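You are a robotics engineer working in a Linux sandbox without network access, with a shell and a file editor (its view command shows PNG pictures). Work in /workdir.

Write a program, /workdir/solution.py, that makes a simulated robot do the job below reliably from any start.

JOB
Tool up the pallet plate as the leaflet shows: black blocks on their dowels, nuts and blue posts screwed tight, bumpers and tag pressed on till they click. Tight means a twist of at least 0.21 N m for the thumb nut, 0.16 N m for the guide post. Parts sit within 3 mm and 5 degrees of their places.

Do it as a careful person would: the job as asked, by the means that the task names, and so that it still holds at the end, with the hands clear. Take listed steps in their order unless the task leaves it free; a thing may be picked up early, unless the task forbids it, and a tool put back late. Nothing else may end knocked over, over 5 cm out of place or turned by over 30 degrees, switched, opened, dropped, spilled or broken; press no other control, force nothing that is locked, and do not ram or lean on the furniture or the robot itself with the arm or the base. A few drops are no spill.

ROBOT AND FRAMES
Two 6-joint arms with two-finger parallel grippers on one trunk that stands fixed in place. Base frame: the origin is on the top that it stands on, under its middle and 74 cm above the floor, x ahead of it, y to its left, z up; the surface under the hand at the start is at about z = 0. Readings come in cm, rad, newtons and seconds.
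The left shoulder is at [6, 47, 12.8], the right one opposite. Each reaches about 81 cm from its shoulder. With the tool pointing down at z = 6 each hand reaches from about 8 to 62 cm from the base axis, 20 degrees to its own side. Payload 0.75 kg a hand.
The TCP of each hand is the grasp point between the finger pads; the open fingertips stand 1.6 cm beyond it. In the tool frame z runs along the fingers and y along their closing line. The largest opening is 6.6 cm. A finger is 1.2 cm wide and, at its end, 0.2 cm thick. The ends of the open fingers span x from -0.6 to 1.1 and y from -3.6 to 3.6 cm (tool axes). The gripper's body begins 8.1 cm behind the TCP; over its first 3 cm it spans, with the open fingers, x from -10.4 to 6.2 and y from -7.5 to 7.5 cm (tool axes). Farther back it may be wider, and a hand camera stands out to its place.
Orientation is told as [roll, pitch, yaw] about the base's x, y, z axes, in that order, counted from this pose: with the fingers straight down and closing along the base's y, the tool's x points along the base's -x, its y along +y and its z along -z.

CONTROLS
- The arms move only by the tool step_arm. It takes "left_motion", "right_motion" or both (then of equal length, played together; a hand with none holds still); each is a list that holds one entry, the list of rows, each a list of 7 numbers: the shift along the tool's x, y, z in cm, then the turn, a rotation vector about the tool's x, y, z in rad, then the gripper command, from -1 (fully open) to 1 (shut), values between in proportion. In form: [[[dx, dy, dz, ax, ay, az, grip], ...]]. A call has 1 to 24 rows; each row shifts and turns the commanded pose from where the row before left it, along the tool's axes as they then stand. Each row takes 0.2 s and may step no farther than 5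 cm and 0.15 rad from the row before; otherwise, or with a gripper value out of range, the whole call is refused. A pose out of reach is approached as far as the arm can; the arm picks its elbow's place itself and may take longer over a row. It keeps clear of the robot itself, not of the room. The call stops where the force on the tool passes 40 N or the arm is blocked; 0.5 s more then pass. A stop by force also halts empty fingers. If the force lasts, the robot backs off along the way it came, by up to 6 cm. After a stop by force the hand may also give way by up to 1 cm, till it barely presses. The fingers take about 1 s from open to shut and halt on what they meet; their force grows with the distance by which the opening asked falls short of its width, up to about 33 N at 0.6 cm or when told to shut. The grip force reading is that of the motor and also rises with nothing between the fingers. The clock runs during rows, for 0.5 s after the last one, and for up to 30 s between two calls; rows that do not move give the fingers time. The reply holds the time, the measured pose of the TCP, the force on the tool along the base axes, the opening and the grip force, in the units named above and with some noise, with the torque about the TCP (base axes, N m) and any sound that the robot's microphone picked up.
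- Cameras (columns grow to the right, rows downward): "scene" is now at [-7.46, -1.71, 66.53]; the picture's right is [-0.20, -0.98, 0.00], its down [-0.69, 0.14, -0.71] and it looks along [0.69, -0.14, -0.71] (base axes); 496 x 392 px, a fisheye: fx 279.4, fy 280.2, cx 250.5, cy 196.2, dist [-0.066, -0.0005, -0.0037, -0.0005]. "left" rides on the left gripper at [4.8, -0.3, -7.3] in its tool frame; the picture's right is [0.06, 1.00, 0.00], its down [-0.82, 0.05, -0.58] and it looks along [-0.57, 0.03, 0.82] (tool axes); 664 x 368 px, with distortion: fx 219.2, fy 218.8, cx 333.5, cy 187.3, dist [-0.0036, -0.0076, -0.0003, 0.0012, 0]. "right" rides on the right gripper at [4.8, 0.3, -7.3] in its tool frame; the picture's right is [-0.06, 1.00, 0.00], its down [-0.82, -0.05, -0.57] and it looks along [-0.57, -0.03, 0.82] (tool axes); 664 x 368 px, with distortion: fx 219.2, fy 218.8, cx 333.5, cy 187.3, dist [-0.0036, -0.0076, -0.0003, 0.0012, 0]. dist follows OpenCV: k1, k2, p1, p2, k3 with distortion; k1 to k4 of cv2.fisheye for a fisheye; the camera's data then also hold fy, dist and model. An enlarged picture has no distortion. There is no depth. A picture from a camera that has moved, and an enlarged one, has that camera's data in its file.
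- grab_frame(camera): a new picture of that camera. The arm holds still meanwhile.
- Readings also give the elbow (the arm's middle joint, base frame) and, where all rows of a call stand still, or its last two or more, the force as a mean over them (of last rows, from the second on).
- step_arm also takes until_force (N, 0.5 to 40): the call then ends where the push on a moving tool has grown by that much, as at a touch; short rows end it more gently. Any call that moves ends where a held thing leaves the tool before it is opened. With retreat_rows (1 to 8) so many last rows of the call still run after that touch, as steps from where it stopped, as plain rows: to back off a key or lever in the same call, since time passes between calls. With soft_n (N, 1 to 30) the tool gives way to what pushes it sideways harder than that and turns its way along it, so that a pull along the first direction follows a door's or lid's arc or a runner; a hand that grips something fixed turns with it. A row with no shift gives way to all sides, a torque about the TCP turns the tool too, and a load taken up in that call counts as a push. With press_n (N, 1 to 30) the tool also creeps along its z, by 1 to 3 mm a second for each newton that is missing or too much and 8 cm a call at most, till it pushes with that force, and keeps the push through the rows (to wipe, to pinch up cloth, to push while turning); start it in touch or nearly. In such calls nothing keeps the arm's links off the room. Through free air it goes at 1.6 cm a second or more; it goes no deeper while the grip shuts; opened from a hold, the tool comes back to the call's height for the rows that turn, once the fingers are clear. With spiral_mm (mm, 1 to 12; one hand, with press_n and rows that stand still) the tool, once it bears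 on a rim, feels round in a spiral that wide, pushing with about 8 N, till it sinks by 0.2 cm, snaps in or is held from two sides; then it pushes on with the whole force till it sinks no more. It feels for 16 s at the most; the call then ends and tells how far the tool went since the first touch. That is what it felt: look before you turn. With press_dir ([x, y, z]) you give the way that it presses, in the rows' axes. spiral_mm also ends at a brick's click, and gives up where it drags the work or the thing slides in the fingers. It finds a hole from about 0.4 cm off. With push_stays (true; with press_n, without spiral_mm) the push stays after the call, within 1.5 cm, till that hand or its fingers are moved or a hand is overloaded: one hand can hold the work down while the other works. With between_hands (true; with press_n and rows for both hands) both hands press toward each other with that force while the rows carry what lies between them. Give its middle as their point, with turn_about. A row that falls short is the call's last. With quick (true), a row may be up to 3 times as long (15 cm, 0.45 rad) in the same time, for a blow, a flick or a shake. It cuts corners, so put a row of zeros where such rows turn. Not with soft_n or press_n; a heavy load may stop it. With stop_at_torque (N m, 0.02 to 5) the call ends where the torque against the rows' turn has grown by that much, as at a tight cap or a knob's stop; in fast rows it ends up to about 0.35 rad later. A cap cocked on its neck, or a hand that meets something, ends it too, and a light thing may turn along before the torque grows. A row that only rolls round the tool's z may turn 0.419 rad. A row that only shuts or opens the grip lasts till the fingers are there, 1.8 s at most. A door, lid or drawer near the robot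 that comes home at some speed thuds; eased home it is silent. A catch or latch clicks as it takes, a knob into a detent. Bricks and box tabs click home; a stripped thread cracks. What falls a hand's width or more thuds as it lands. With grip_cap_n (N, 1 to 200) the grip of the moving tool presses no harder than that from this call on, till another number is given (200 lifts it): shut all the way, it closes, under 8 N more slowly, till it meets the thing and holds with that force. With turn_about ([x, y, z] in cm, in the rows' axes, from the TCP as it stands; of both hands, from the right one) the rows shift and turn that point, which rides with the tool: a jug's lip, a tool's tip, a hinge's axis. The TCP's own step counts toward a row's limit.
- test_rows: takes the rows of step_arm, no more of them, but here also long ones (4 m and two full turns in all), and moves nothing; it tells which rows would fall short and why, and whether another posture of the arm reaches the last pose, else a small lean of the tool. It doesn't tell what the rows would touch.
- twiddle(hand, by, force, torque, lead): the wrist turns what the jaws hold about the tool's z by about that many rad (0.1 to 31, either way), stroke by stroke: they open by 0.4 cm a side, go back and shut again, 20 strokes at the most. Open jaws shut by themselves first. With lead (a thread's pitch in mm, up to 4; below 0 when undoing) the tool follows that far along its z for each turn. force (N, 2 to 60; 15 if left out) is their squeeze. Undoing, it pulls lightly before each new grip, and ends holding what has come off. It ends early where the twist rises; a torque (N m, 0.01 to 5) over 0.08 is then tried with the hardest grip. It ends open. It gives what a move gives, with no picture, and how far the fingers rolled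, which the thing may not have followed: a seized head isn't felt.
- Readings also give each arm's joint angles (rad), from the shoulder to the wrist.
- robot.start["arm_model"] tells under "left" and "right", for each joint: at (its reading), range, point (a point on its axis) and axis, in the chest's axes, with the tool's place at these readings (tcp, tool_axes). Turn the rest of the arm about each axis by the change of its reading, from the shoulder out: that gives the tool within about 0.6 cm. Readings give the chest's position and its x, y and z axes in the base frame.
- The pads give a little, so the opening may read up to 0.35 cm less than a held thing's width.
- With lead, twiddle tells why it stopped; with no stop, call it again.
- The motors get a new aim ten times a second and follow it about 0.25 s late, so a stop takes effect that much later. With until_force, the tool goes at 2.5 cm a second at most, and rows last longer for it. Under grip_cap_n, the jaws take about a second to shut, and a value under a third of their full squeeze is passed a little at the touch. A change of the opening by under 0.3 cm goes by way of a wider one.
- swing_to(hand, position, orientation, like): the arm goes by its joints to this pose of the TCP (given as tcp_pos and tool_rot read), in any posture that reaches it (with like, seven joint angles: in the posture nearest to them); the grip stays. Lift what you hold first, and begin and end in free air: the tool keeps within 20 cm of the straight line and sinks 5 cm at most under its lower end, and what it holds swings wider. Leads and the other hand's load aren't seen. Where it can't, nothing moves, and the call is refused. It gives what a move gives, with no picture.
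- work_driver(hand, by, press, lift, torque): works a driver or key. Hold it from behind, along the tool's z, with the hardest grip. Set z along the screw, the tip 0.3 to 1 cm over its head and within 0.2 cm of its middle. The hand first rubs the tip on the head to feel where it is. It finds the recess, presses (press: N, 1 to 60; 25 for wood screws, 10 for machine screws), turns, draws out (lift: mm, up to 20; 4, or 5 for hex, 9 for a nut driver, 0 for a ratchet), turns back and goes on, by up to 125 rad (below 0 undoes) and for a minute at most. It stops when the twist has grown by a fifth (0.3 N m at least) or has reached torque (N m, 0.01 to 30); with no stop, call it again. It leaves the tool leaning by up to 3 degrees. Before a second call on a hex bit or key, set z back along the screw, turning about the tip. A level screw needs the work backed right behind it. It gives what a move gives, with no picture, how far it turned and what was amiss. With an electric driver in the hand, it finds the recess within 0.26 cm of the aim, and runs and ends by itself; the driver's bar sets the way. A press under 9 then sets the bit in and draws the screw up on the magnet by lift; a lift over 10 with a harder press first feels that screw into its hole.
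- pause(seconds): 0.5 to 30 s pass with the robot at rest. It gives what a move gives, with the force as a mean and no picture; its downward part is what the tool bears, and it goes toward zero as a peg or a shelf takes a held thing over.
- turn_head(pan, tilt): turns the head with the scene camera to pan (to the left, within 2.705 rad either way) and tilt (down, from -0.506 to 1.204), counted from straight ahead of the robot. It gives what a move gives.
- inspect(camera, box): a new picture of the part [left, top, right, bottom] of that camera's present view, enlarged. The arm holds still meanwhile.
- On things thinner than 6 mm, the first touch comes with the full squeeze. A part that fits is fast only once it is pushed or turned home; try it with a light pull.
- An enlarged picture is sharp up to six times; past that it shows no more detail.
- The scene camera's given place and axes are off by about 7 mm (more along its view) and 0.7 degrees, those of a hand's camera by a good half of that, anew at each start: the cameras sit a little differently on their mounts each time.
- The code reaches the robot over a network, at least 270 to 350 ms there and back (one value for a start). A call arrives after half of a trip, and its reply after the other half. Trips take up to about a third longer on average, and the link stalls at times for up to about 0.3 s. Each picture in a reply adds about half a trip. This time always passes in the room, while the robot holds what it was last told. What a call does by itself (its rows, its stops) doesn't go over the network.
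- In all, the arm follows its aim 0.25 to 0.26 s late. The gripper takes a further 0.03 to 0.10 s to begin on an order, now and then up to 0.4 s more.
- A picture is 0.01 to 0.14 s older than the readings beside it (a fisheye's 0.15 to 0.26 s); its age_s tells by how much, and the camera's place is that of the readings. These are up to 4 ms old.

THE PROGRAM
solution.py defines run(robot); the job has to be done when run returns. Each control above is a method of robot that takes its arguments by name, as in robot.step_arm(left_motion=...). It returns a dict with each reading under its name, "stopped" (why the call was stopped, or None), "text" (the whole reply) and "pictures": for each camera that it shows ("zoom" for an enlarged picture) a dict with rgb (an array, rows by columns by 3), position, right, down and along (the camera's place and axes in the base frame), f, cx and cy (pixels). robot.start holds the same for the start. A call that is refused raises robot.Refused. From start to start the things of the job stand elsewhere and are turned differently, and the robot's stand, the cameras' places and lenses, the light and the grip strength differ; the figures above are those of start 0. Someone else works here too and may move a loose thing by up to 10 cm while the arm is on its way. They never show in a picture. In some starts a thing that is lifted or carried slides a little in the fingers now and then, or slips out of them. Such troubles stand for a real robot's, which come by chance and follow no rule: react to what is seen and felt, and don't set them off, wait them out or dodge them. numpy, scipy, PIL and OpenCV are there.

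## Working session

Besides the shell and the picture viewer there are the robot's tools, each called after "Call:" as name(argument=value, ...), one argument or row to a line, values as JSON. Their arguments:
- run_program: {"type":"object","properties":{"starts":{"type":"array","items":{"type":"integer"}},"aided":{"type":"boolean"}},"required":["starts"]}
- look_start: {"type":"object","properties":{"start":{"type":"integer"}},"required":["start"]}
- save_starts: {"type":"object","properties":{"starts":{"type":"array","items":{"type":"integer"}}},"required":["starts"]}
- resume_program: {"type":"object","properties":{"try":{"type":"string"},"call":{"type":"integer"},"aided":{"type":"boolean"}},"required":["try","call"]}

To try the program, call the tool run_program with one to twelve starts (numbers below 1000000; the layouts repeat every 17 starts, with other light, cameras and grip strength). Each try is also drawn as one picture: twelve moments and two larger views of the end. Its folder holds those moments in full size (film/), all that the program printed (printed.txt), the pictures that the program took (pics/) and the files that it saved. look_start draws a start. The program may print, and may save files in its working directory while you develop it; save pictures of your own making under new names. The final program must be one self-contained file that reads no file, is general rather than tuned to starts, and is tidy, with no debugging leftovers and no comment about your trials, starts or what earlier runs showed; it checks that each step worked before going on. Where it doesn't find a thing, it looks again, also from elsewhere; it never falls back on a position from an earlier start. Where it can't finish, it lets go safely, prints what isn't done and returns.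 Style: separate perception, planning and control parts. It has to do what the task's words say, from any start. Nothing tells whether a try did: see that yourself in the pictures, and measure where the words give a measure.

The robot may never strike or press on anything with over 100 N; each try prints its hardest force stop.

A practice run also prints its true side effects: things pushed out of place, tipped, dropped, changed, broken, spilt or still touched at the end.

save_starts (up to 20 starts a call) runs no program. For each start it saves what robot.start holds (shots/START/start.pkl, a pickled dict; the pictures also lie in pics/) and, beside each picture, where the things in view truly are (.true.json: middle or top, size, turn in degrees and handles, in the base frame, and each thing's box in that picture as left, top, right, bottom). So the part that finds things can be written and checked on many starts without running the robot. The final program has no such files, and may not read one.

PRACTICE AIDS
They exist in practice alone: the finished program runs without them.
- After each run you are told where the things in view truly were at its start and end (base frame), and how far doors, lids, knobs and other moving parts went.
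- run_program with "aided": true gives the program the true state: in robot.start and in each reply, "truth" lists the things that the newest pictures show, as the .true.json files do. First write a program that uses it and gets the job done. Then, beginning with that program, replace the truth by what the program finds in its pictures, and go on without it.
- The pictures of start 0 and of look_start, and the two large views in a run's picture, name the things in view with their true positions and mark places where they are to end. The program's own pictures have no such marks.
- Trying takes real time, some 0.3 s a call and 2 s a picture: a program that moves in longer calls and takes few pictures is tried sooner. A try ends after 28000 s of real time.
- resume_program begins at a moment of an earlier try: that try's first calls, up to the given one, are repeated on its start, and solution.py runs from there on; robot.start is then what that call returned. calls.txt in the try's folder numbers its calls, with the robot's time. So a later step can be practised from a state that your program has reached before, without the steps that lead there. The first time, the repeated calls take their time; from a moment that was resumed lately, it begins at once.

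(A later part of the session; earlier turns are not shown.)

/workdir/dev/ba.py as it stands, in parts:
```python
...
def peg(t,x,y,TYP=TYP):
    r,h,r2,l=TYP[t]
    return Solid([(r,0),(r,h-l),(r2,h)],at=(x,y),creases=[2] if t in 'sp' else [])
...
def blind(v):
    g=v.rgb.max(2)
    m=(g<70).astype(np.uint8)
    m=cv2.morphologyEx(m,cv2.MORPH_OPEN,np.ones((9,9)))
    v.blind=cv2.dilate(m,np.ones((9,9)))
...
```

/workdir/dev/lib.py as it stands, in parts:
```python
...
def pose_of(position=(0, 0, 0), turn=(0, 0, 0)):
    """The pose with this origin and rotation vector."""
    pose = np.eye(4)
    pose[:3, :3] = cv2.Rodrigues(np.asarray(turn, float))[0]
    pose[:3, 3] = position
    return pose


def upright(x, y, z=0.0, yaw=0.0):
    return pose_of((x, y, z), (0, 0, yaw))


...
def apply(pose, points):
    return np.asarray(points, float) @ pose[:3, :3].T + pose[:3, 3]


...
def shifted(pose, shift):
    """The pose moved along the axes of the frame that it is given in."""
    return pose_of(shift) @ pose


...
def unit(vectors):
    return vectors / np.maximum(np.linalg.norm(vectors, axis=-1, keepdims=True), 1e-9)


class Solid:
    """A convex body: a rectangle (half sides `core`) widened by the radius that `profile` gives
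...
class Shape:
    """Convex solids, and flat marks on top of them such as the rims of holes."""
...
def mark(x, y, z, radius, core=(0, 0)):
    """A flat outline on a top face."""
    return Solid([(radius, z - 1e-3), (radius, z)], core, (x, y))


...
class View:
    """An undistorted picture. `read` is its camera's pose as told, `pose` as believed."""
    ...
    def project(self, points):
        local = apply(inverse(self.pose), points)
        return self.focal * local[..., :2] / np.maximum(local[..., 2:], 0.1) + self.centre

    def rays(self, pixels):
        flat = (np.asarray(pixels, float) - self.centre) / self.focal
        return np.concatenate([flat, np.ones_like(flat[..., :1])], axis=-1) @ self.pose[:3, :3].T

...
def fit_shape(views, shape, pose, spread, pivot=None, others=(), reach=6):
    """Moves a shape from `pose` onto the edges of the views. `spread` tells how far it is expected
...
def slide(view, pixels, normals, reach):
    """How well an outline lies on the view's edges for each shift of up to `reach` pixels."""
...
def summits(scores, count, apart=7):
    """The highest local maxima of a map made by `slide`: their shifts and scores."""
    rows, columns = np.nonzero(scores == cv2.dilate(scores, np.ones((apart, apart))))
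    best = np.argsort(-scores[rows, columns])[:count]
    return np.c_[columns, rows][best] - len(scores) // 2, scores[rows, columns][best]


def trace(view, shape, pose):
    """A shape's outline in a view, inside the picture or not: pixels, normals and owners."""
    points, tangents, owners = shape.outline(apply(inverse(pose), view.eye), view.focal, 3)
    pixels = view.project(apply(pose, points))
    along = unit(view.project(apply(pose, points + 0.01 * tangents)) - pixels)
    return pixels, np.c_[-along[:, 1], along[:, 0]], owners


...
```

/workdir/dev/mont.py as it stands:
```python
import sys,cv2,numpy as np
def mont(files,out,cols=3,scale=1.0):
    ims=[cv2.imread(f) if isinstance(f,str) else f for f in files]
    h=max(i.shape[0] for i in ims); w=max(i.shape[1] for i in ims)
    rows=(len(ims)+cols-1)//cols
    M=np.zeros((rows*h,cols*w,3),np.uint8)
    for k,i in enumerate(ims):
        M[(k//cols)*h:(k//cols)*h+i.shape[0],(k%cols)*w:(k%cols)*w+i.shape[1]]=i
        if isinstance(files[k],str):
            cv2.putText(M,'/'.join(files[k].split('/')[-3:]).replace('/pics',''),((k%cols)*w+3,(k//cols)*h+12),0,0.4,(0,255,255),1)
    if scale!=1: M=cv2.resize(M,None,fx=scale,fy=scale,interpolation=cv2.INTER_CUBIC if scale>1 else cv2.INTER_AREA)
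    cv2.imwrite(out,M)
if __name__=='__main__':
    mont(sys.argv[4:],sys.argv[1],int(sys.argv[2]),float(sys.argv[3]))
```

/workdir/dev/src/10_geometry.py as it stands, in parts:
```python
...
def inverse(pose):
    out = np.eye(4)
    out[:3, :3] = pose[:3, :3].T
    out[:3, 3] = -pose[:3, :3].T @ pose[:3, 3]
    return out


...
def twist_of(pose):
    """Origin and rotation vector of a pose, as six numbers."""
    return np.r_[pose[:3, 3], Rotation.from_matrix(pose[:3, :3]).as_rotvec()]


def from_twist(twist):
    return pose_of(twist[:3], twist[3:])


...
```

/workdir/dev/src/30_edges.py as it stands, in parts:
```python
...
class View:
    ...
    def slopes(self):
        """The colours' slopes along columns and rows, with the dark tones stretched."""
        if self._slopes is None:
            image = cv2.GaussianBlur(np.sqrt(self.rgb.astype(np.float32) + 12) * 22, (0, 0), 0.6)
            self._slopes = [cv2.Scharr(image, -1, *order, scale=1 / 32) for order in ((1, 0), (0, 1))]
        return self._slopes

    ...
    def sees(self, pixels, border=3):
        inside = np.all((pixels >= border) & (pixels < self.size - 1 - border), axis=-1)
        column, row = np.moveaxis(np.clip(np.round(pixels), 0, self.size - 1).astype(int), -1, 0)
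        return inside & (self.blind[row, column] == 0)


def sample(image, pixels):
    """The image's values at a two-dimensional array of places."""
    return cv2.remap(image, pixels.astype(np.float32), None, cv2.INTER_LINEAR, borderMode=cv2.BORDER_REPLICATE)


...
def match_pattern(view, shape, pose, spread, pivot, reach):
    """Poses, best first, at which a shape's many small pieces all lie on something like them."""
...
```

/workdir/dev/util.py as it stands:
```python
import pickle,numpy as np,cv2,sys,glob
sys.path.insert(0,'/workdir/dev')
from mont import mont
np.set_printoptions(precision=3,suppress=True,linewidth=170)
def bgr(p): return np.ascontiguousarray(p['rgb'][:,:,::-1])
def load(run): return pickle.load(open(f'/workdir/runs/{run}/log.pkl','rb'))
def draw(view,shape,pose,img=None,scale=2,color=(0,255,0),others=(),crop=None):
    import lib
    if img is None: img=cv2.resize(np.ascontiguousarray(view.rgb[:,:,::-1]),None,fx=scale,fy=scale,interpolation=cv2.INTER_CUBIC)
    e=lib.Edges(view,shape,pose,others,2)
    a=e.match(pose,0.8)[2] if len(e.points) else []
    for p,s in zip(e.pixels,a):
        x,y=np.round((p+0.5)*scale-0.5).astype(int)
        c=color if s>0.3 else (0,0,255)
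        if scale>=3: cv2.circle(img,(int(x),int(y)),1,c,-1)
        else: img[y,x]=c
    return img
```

View /workdir/view/a.png

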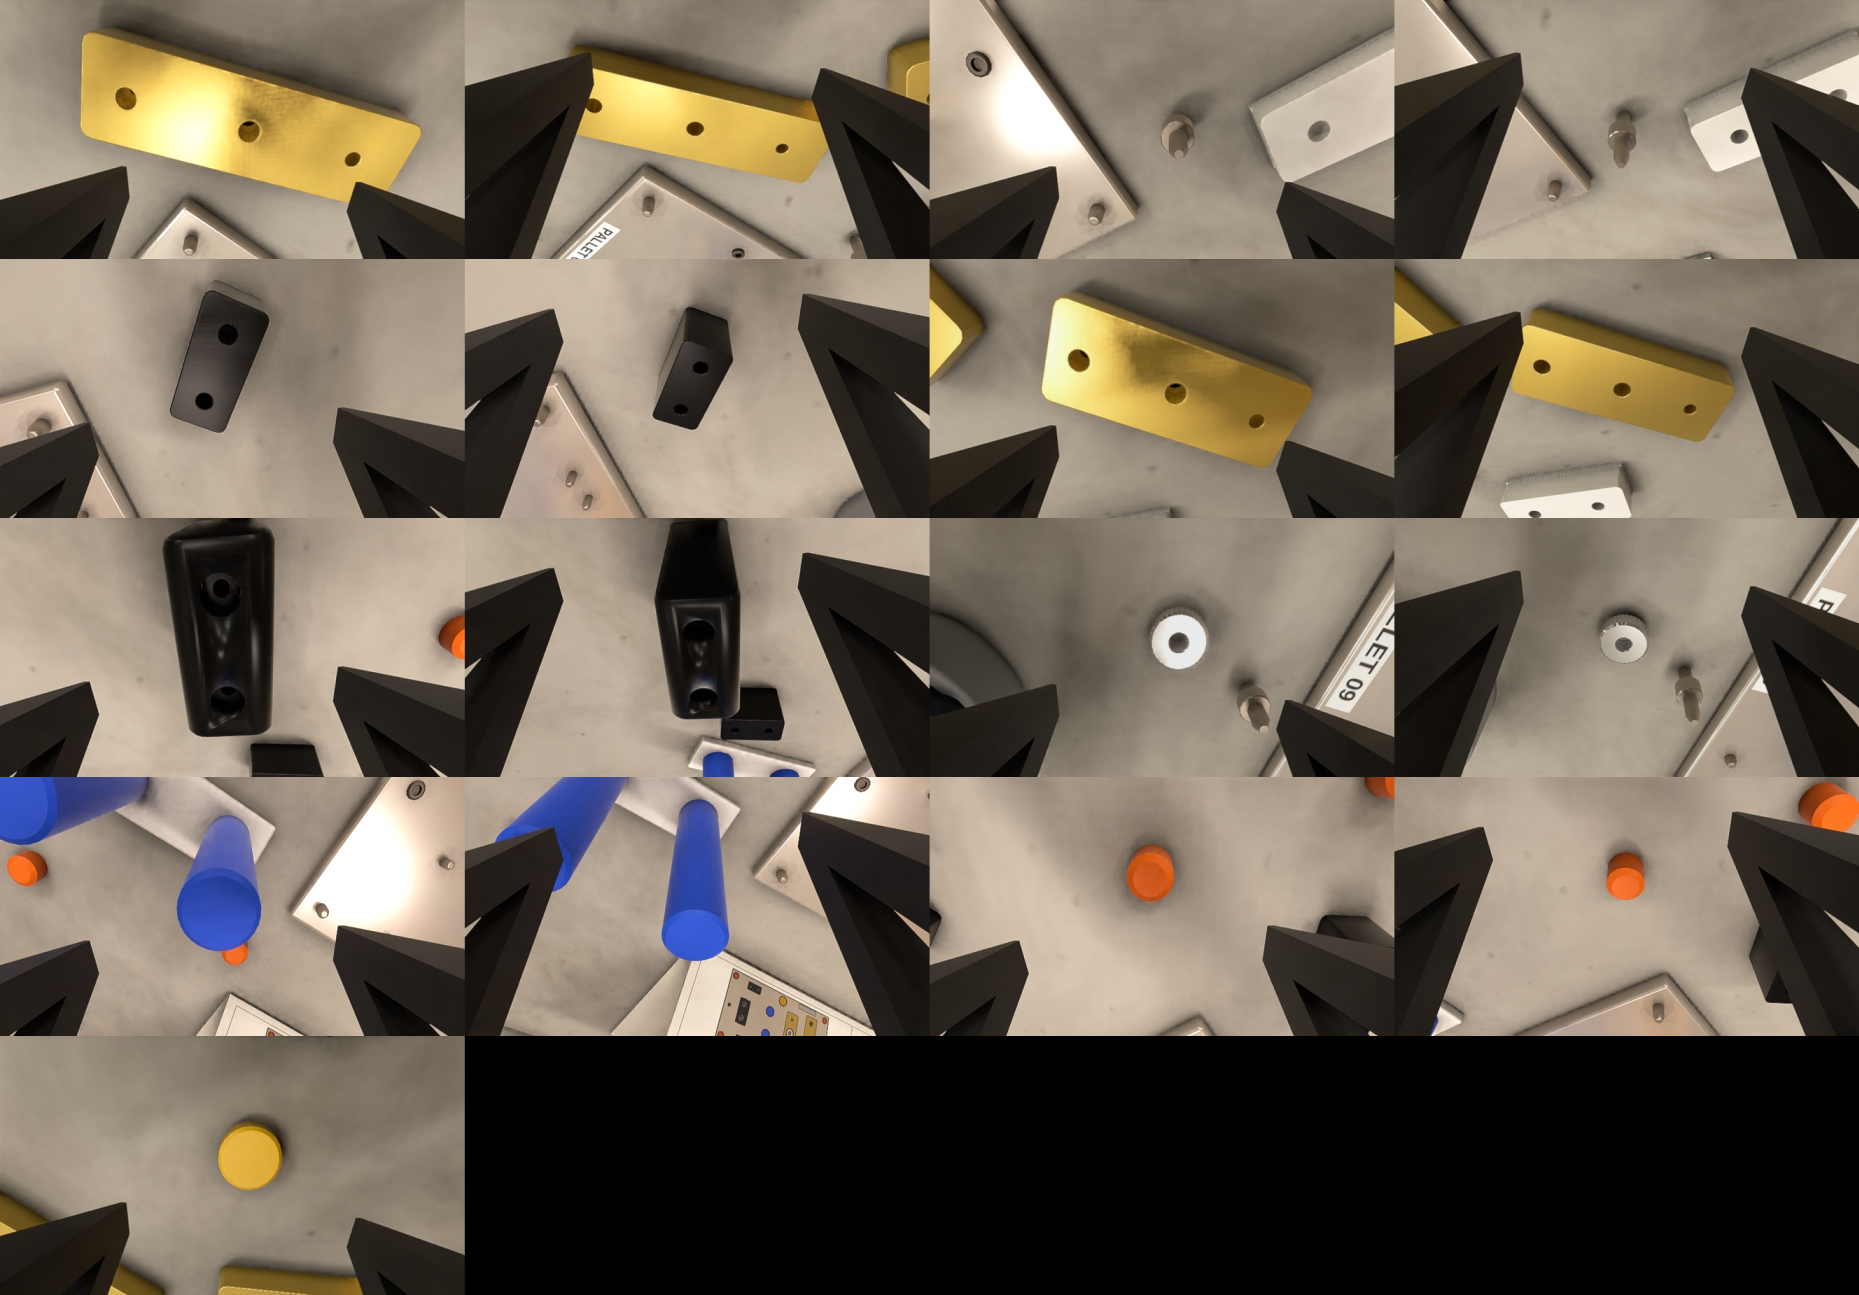

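View /workdir/view/b.png

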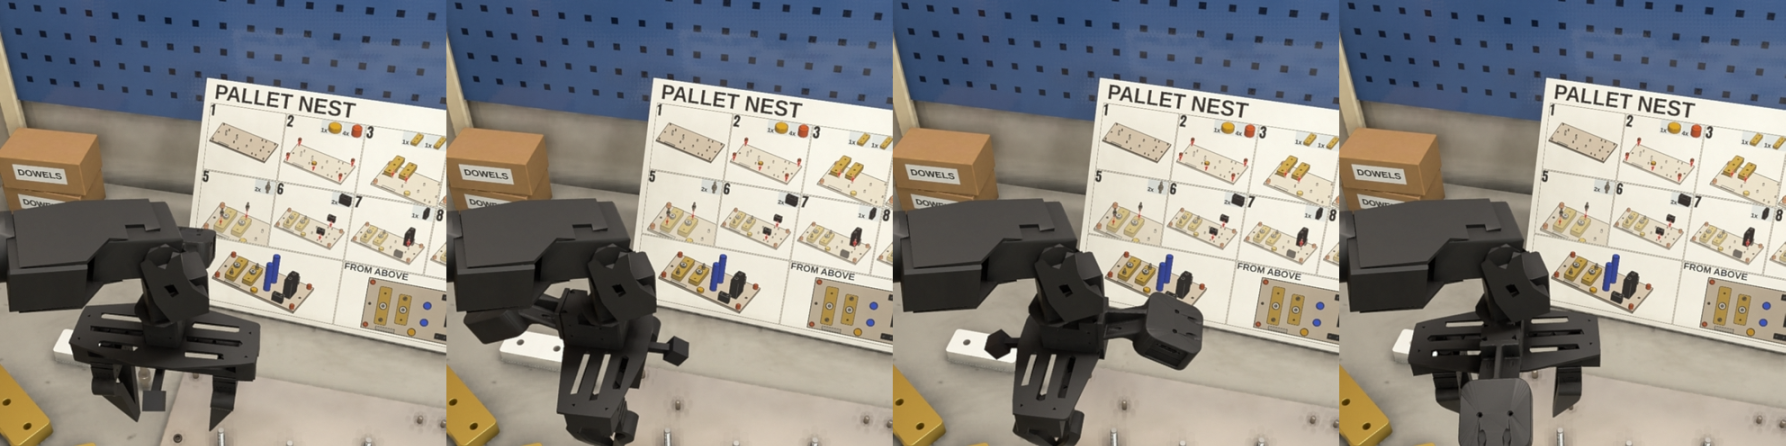

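```bash
cd /workdir; cat > dev/parts.py <<'E'
import sys; sys.path.insert(0,'/workdir/dev')
from util import *
from lib import *
def mk(n,p):
    if n=='corner bumper': return Shape([Solid([(1,0),(1,2-p[0]),(1-p[1],2)])])
    if n=='data tag': return Shape([Solid([(1.5,0),(1.5,1.2-p[0]),(1.5-p[1],1.2)])])
    if n=='guide post': return Shape([Solid([(1.5,0),(1.5,13.7-p[0]),(1.5-p[1],13.7)])])
    if n=='thumb nut': return Shape([Solid([(p[4]-p[0],0),(p[4],p[0]),(p[4],p[3]-p[0]),(p[4]-p[0],p[3])],creases=[3])],[mark(0,0,p[3],p[2])])
    if n=='locating pin': return Shape([Solid([(p[0]-.1,0),(p[0],.2),(p[0],p[1])]),Solid([(p[6],p[1]),(p[6],p[2])],creases=[1]),Solid([(p[3],p[2]),(p[3],4.4-p[4]),(p[5],4.4)])])
    if 'bar' in n:
        l=7.4 if 'long' in n else 5.8
        return Shape([Solid([(p[0],0),(p[0],2.2)],(2.2-p[0],l-p[0]),creases=[1])],[mark(0,0,2.2,p[1]),mark(0,p[2],2.2,p[3]),mark(0,-p[4],2.2,p[5])])
    if n=='low stop block': return Shape([Solid([(p[0],0),(p[0],3.6)],(2.4-p[0],1.2-p[0]))],[mark(s*p[1],0,3.6,p[2]) for s in (1,-1)])
    if n=='tall rest block': return Shape([Solid([(p[0],0),(p[0],9.6-p[1]),(p[0]-p[1],9.6)],(3.6-p[0],1.8-p[0]))])
PAR={'corner bumper':[.25,.25],'data tag':[.15,.15],'guide post':[.2,.2],'thumb nut':[.1,0,.43,1.5,1.4],'locating pin':[.4,1.7,2.5,.4,.6,.15,.75],
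'long nest bar':[.5,.43,5.1,.33,5.1,.43],'short nest bar':[.5,.43,4,.33,4,.43],'low stop block':[.3,1.3,.33],'tall rest block':[.4,.2]}
def tpose(t): return upright(t['centre'][0],t['centre'][1],t['foot_top_z'][0],np.radians(t['yaw']))
def snap(v,sh,P,reach=60):
    px,n,_=trace(v,sh,P); s,sc=summits(slide(v,px,n,reach),3)
    c=apply(P,[0,0,sh.height/2]); out=[]
    for d in s:
        dist=np.linalg.norm(c-v.eye); c2=v.eye+unit(v.rays(v.project(c)+d))*dist
        out.append(fit_shape([v],sh,shifted(P,c2-c),np.array([1,1,1,.04,.04,.1]),pivot=pose_of(c2),reach=8))
    return max(out,key=lambda f:f.score)
if __name__=='__main__':
    from ba import blind
    L=load('006_start1'); ims=[]
    for n in PAR:
        items=[(View(r['pictures']['zoom']),t[1],t[0]) for t,r in L if t[0] in('hand','zoom') and t[1]['name']==n]
        p=PAR[n]; P=[]
        for v,t,k in items:
            if k=='hand' and 'block' not in n: blind(v)
            P.append(max((snap(v,mk(n,p),tpose(t)@upright(0,0,0,a)) for a in ((0,np.pi) if 'bar' in n else (0,))),key=lambda f:f.score).pose)
        def sc(p):
            sh=mk(n,p); F=[fit_shape([v],sh,q,np.array([.3,.3,.3,.02,.02,.03]),reach=2) for (v,_,_),q in zip(items,P)]
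            return np.mean([f.score for f in F]),[f.pose for f in F]
        best,P=sc(p)
        for st in (.08,.04,.02):
            for k in range(len(p)):
                for sg in (1,-1):
                    while True:
                        q=list(p); q[k]+=sg*st
                        if q[k]<.02: break
                        s,P2=sc(q)
                        if s>best+.0005: best,P,p=s,P2,q
                        else: break
        PAR[n]=p; print(n,np.round(p,2),round(best,2),flush=True)
        for (v,t,k),q in zip(items,P):
            if k=='zoom' and n!='locating pin': continue
            im=draw(v,mk(n,p),q,scale=4); c=(v.project(apply(q,[0,0,mk(n,p).height/2]))*4).astype(int)
            w=int(max(np.abs(v.project(apply(q,mk(n,p).hull))*4-c).max()*1.1,150))
            im=cv2.resize(cv2.getRectSubPix(im,(2*w,2*w),(float(c[0]),float(c[1]))),(330,330),interpolation=cv2.INTER_AREA); ims.append(im)
    mont(ims,'/workdir/view/a.png',5,1)
    pickle.dump(PAR,open('/workdir/dev/par.pkl','wb'))
E
time python3 dev/parts.py
```

```text
corner bumper [0.25 0.25] 0.69
data tag [0.15 0.39] 0.85
guide post [0.04 0.2 ] 0.96
thumb nut [0.12 0.18 0.47 1.44 1.4 ] 0.66
locating pin [0.4  1.54 2.5  0.4  0.68 0.15 0.75] 0.66
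long nest bar [0.5  0.47 5.1  0.33 5.22 0.11] 0.56
short nest bar [0.48 0.47 4.02 0.33 4.4  0.43] 0.83
low stop block [0.3  1.32 0.33] 0.88
tall rest block [0.32 0.04] 0.75
real	0m24.182s
user	0m23.813s
sys	0m0.383s
```

View /workdir/view/a.png

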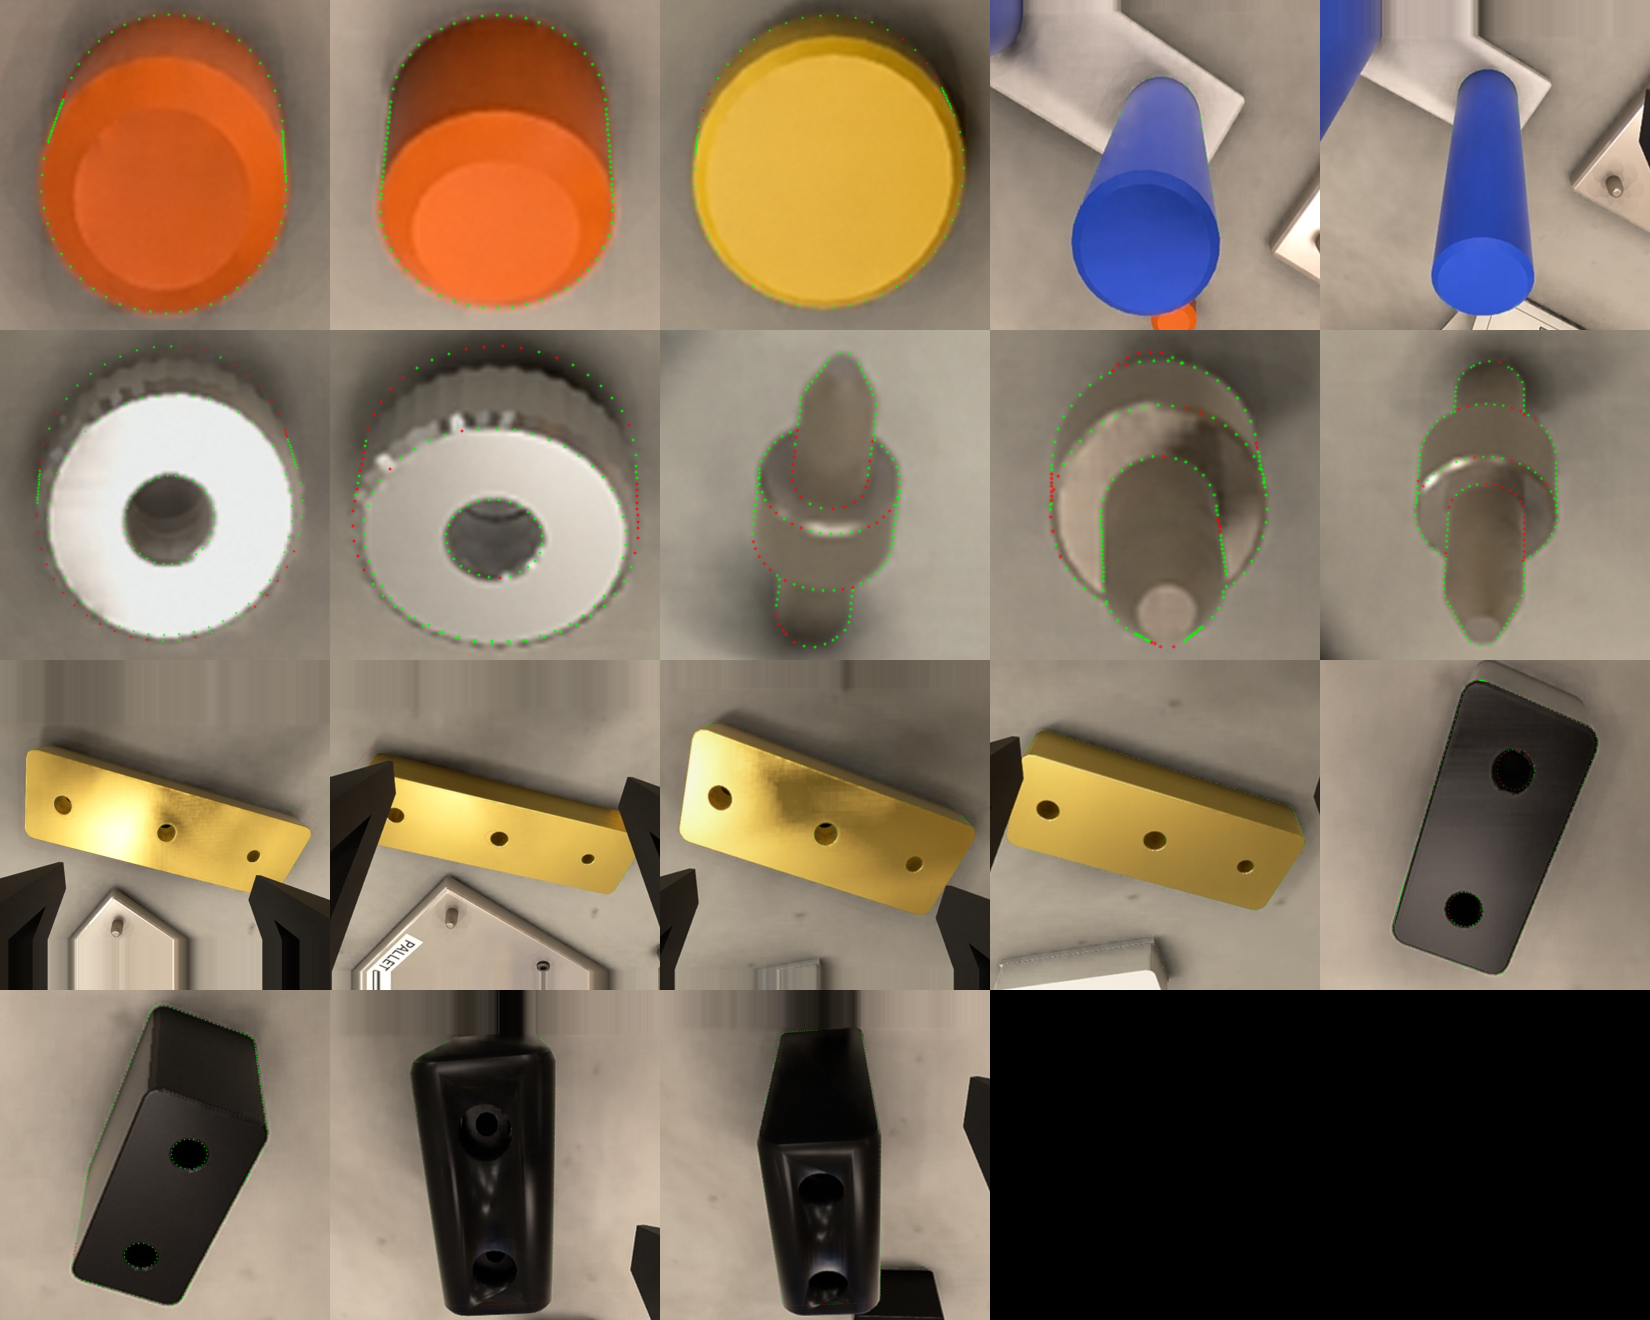

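```bash
cd /workdir; python3 - <<'E'
s=open('dev/parts.py').read()
s=s.replace("Shape([Solid([(p[4]-p[0],0),(p[4],p[0]),(p[4],p[3]-p[0]),(p[4]-p[0],p[3])],creases=[3])],[mark(0,0,p[3],p[2])])","Shape([Solid([(p[4],p[1]),(p[4],1.5-p[3]),(p[4]-p[0],1.5)],creases=[2])],[mark(0,0,1.5,p[2])])")
s=s.replace("(1-p[1],2)])])","(1-p[1],2)],creases=[1,2])])").replace("(1.5-p[1],1.2)])])","(1.5-p[1],1.2)],creases=[1,2])])").replace("(1.5-p[1],13.7)])])","(1.5-p[1],13.7)],creases=[1,2])])")
s=s.replace("'thumb nut':[.1,0,.43,1.5,1.4]","'thumb nut':[.08,.5,.45,.08,1.38]").replace("'corner bumper':[.25,.25]","'corner bumper':[.3,.3]")
s=s.replace("[.5,.43,5.1,.33,5.1,.43]","[.5,.45,5.1,.33,5.6,.43]").replace("[.5,.43,4,.33,4,.43]","[.5,.45,4,.33,4.4,.43]").replace("[.4,1.7,2.5,.4,.6,.15,.75]","[.4,1.5,2.5,.4,.7,.17,.75]")
s=s.replace("Solid([(p[6],p[1]),(p[6],p[2])],creases=[1])","Solid([(p[6],p[1]),(p[6],p[2]-.1),(p[6]-.1,p[2])])")
s=s.replace("(3.6-p[0],1.8-p[0]))])","(3.6-p[0],1.8-p[0]))],[mark(s*p[2],0,9.6,p[3]) for s in (1,-1)])").replace("[.4,.2]}","[.35,.1,1.9,.65]}")
s=s.replace("for st in (.08,.04,.02):","for st in (.08,.04,.02,.01):")
open('dev/parts.py','w').write(s)
E
python3 dev/parts.py
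cat > dev/scale.py <<'E'
import sys; sys.path.insert(0,'/workdir/dev')
from parts import *
import ba
PEG,TYP,V=pickle.load(open('/workdir/dev/ba1.pkl','rb')); PAR=pickle.load(open('/workdir/dev/par.pkl','rb'))
out=pickle.load(open('/workdir/dev/ba0.pkl','rb'))
pl=Shape([ba.peg(*v,TYP=TYP) for v in PEG.values()])
for run in out:
    L=load(run); S=[r for t,r in L if t=='scene']
    T={}
    for r in S:
        for t in r['truth']: T[(t['name'],tuple(t['centre']))]=t
    for k in (0,2,4):
        v=View(S[k]['pictures']['zoom'])
        Hs=[]
        from scipy.optimize import least_squares
        obs=[]
        for t in T.values():
            n=t['name']
            if n in('leaflet','locating pin','thumb nut'): continue
            sh=mk(n,PAR[n]); P=tpose(t)
            if not v.sees(v.project(apply(P,sh.hull))).all(): continue
            f=snap(v,sh,P,25)
            if f.score<.55: continue
            for z in ([sh.height/2] if sh.height<5 else [0,sh.height]):
                obs.append((apply(P,[0,0,z]),v.project(apply(f.pose,[0,0,z]))))
        if len(obs)<5: continue
        X=np.array([o[0] for o in obs]); U=np.array([o[1] for o in obs])
        def res(x):
            v.pose=v.read@from_twist(x); return np.r_[(v.project(X)-U).ravel()/.4, x/np.array([1,1,2,.02,.02,.02])]
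        s=least_squares(res,np.zeros(6),loss='soft_l1'); res(s.x)
        c=match_pattern(v,pl,upright(31,0,0),np.array([4,4,1.5,.01,.01,.05]),upright(31,0,0),70)
        f=fit_shape([v],pl,c[0],np.array([1,1,2,.002,.002,.1]),reach=4)
        print(run,k,len(obs),'rms',np.round(np.std(s.fun[:-6])*.4,2),s.x[:3],np.degrees(s.x[3:]),'plate',twist_of(f.pose),round(f.score,2),v.eye)
E
python3 dev/scale.py
```

```text
corner bumper [0.38 0.29] 0.61
data tag [0.15 0.15] 0.85
guide post [0.21 0.2 ] 0.8
thumb nut [0.08 0.45 0.48 0.66 1.38] 0.82
locating pin [0.42 1.36 2.5  0.4  0.62 0.21 0.75] 0.67
long nest bar [0.58 0.46 5.05 0.03 5.76 0.11] 0.65
short nest bar [0.46 0.47 4.04 0.25 4.4  0.43] 0.66
low stop block [0.3  1.32 0.34] 0.88
tall rest block [0.33 0.14 1.94 0.62] 0.6Traceback (most recent call last):
  File "/workdir/dev/scale.py", line 20, in <module>
    sh=mk(n,PAR[n]); P=tpose(t)
            ~~~^^^
KeyError: 'stock box'
```

```bash
cd /workdir; sed -i "s/if n in('leaflet','locating pin','thumb nut'): continue/if n in('leaflet','locating pin','thumb nut') or n not in PAR: continue/" dev/scale.py; python3 dev/scale.py; cat > dev/t.py <<'E'
import sys; sys.path.insert(0,'/workdir/dev')
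from parts import *
L=load('006_start1'); ims=[]
for n,l in (('long nest bar',7.4),('short nest bar',5.8)):
    sh=Shape([Solid([(.5,0),(.5,2.2)],(1.7,l-.5),creases=[1])],[mark(0,0,2.2,.46)])
    for t,r in L:
        if t[0] in('hand','zoom') and t[1]['name']==n:
            v=View(r['pictures']['zoom']); f=snap(v,sh,tpose(t[1]))
            xs,ys=np.meshgrid(np.arange(-2.5,2.5,.02),np.arange(-8,8,.02),indexing='ij')
            im=sample(v.rgb,v.project(apply(f.pose,np.dstack([xs,ys,xs*0+2.2]))))
            o=[]
            for y0 in (-l+1.6,0,l-1.9):
                best=max((fit_shape([v],Shape([Solid([(.01,0),(.01,.01)])],[mark(0,0,2.2,rr)]),f.pose@upright(0,y0),np.array([.3,.5,1e-4,1e-5,1e-5,1e-5]),reach=12).score,rr) for rr in np.arange(.3,.5,.02))
                g=fit_shape([v],Shape([Solid([(.01,0),(.01,.01)])],[mark(0,0,2.2,best[1])]),f.pose@upright(0,y0),np.array([.3,.5,1e-4,1e-5,1e-5,1e-5]),reach=12)
                o.append(np.r_[(inverse(f.pose)@g.pose)[:2,3],best[1],best[0]])
            print(n,t[0],round(f.score,2),*o)
E
python3 dev/t.py; grep -h -o '"name": "stock box[^}]*}' shots/*/pics/*.true.json | head -5; cat shots/*/pics/*.true.json | grep -o '"name": "[a-z ]*"' | sort | uniq -c
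```

```text
005_start0 0 10 rms 0.42 [ 0.432 -0.087 -0.968] [-0.462 -0.706  0.505] plate [30.998 -5.144 -1.185 -0.001  0.    -0.   ] 0.66 [-9.03  -0.432 65.651]
005_start0 4 12 rms 0.34 [ 0.008 -0.562 -0.976] [-0.807 -0.397  0.421] plate [30.982 -4.926 -1.021  0.001  0.001  0.001] 0.64 [-9.913 -4.61  66.291]
005_start1 0 8 rms 0.18 [-0.418  0.163  2.434] [-0.037  0.539 -0.297] plate [30.868  0.11  -0.947 -0.001  0.001 -0.   ] 0.64 [-7.409  0.418 62.675]
005_start1 4 11 rms 0.41 [-0.644 -0.182  2.328] [-0.335  0.722 -0.361] plate [30.818  0.327 -0.826  0.001  0.002  0.002] 0.66 [-8.255 -5.063 63.382]
005_start3 0 11 rms 0.36 [ 0.371 -1.342  0.105] [-1.334 -0.126  0.109] plate [30.907  5.259 -1.055 -0.001  0.001 -0.001] 0.62 [-7.403 -0.359 65.426]
005_start3 4 12 rms 0.4 [-0.111 -1.125  0.209] [-1.184  0.243 -0.166] plate [30.945  5.434 -1.187  0.     0.003  0.003] 0.74 [-8.938 -5.229 65.655]
005_start5 0 11 rms 0.5 [-0.353  0.079  0.642] [-0.467 -0.319 -0.076] plate [30.921  5.254 -1.149 -0.002 -0.001  0.001] 0.59 [-8.31   0.364 64.207]
005_start5 4 12 rms 0.47 [-0.276  0.147  0.61 ] [-0.436 -0.399 -0.052] plate [30.828  5.456 -0.985  0.001 -0.     0.004] 0.66 [-9.476 -4.603 64.589]
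long nest bar zoom 0.82 [-0.006 -5.501  0.44   0.724] [-0.003  0.027  0.46   0.732] [0.079 5.114 0.42  0.359]
long nest bar hand 0.29 [-0.069 -5.93   0.34   0.182] [-0.005  0.001  0.46   0.789] [0.051 5.592 0.36  0.088]
long nest bar hand 0.22 [-0.389 -5.441  0.42   0.575] [-0.008 -0.002  0.46   0.768] [-0.085  5.525  0.34   0.076]
short nest bar zoom 0.82 [ 0.01  -4.023  0.32   0.576] [ 0.009 -0.023  0.44   0.686] [0.012 4.389 0.42  0.785]
short nest bar hand 0.31 [-0.268 -3.987  0.34   0.711] [-0.015  0.005  0.48   0.748] [0.014 3.56  0.4   0.097]
short nest bar hand 0.79 [ 0.007 -4.01   0.34   0.676] [ 0.009 -0.     0.46   0.755] [0.062 3.691 0.3   0.08 ]
    201 "name": "corner bumper"
     51 "name": "data tag"
    102 "name": "guide post"
     24 "name": "leaflet"
     78 "name": "locating pin"
     51 "name": "long nest bar"
    102 "name": "low stop block"
     51 "name": "short nest bar"
     51 "name": "tall rest block"
    102 "name": "thumb nut"
```

```bash
cd /workdir; cat > dev/t.py <<'E'
import sys; sys.path.insert(0,'/workdir/dev')
from parts import *
import ba
PEG,TYP,V=pickle.load(open('/workdir/dev/ba1.pkl','rb'))
# orthophotos at z=0 averaged gradient
xs,ys=np.meshgrid(np.arange(-11.5,11.5,.02),np.arange(-21,21,.02),indexing='ij')
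G=np.zeros(xs.shape,np.float32); W=G.copy()
for v in V:
    px=v.project(np.dstack([xs,ys,xs*0])); ok=v.sees(px)
    g=np.sqrt((v.slopes[0]**2+v.slopes[1]**2).mean(2)); g=g/(g+5)
    G+=sample(g,px)*ok; W+=ok
G/=np.maximum(W,1)
cv2.imwrite('/workdir/view/a.png',cv2.resize(np.clip(G*330,0,255).astype(np.uint8)[::-1,::-1],None,fx=.7,fy=.7,interpolation=cv2.INTER_AREA))
def pk(p,c,k=3):
    i=[j for j in range(1,len(p)-1) if p[j]>p[j-1] and p[j]>=p[j+1]]; i=sorted(i,key=lambda j:-p[j])[:k]; return [(round(c[j],2),round(float(p[j]),2)) for j in i]
X=xs[:,0];Y=ys[0]
print('near',pk(G[:110,200:1100].mean(1),X[:110]),'far',pk(G[-110:,200:-200].mean(1),X[-110:]))
print('right',pk(G[200:-200,:130].mean(0),Y[:130]),'left',pk(G[200:-200,-130:].mean(0),Y[-130:]))
print('label x',pk(G[50:200,1420:1720].mean(1),X[50:200],6),'y',pk(G[80:145,1350:1800].mean(0),Y[1350:1800],30))
for v in V:
    if v.size[0]==496:
        zs,yy=np.meshgrid(np.arange(-1.8,.5,.02),np.arange(-18,18,.1),indexing='ij')
        px=v.project(np.dstack([zs*0-10.3,yy,zs])); ok=v.sees(px).all(0)
        g=np.sqrt((v.slopes[0]**2+v.slopes[1]**2).mean(2))
        print(pk(sample(g,px)[:,ok].mean(1),zs[:,0],4))
E
python3 dev/t.py
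```

```text
near [(np.float64(-10.3), 0.77), (np.float64(-10.16), 0.67), (np.float64(-11.06), 0.33)] far [(np.float64(10.22), 0.55), (np.float64(10.78), 0.29)]
right [(np.float64(-19.62), 0.57), (np.float64(-20.0), 0.27), (np.float64(-20.76), 0.19)] left [(np.float64(19.6), 0.56), (np.float64(20.08), 0.32), (np.float64(19.0), 0.14)]
label x [(np.float64(-10.0), 0.76), (np.float64(-9.5), 0.76), (np.float64(-8.96), 0.76), (np.float64(-8.86), 0.75), (np.float64(-9.62), 0.75), (np.float64(-8.52), 0.74)] y [(np.float64(6.72), 0.76), (np.float64(10.16), 0.75), (np.float64(10.36), 0.75), (np.float64(9.2), 0.75), (np.float64(9.38), 0.75), (np.float64(13.4), 0.74), (np.float64(10.92), 0.74), (np.float64(13.22), 0.74), (np.float64(11.66), 0.74), (np.float64(11.1), 0.74), (np.float64(14.02), 0.74), (np.float64(7.56), 0.74), (np.float64(8.34), 0.74), (np.float64(8.18), 0.74), (np.float64(7.68), 0.74), (np.float64(11.84), 0.73), (np.float64(9.88), 0.71), (np.float64(12.52), 0.7), (np.float64(12.16), 0.69), (np.float64(7.38), 0.68), (np.float64(8.5), 0.68), (np.float64(12.74), 0.68), (np.float64(8.02), 0.67), (np.float64(14.92), 0.17)]
[(np.float64(0.0), 21.4), (np.float64(-1.32), 12.64), (np.float64(0.32), 10.64), (np.float64(-0.32), 8.16)]
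[(np.float64(-0.28), 23.41), (np.float64(-1.32), 13.87), (np.float64(0.34), 11.54), (np.float64(0.06), 10.73)]
[(np.float64(0.04), 21.78), (np.float64(-1.34), 16.33), (np.float64(-0.32), 10.24), (np.float64(0.34), 8.58)]
[(np.float64(-0.3), 27.85), (np.float64(-1.3), 15.73), (np.float64(0.36), 9.62), (np.float64(0.06), 5.49)]
[(np.float64(-0.34), 17.51), (np.float64(-1.34), 11.6), (np.float64(0.04), 11.42), (np.float64(0.38), 9.31)]
[(np.float64(-0.38), 29.9), (np.float64(-1.28), 11.04), (np.float64(0.34), 9.97), (np.float64(-0.02), 8.67)]
```

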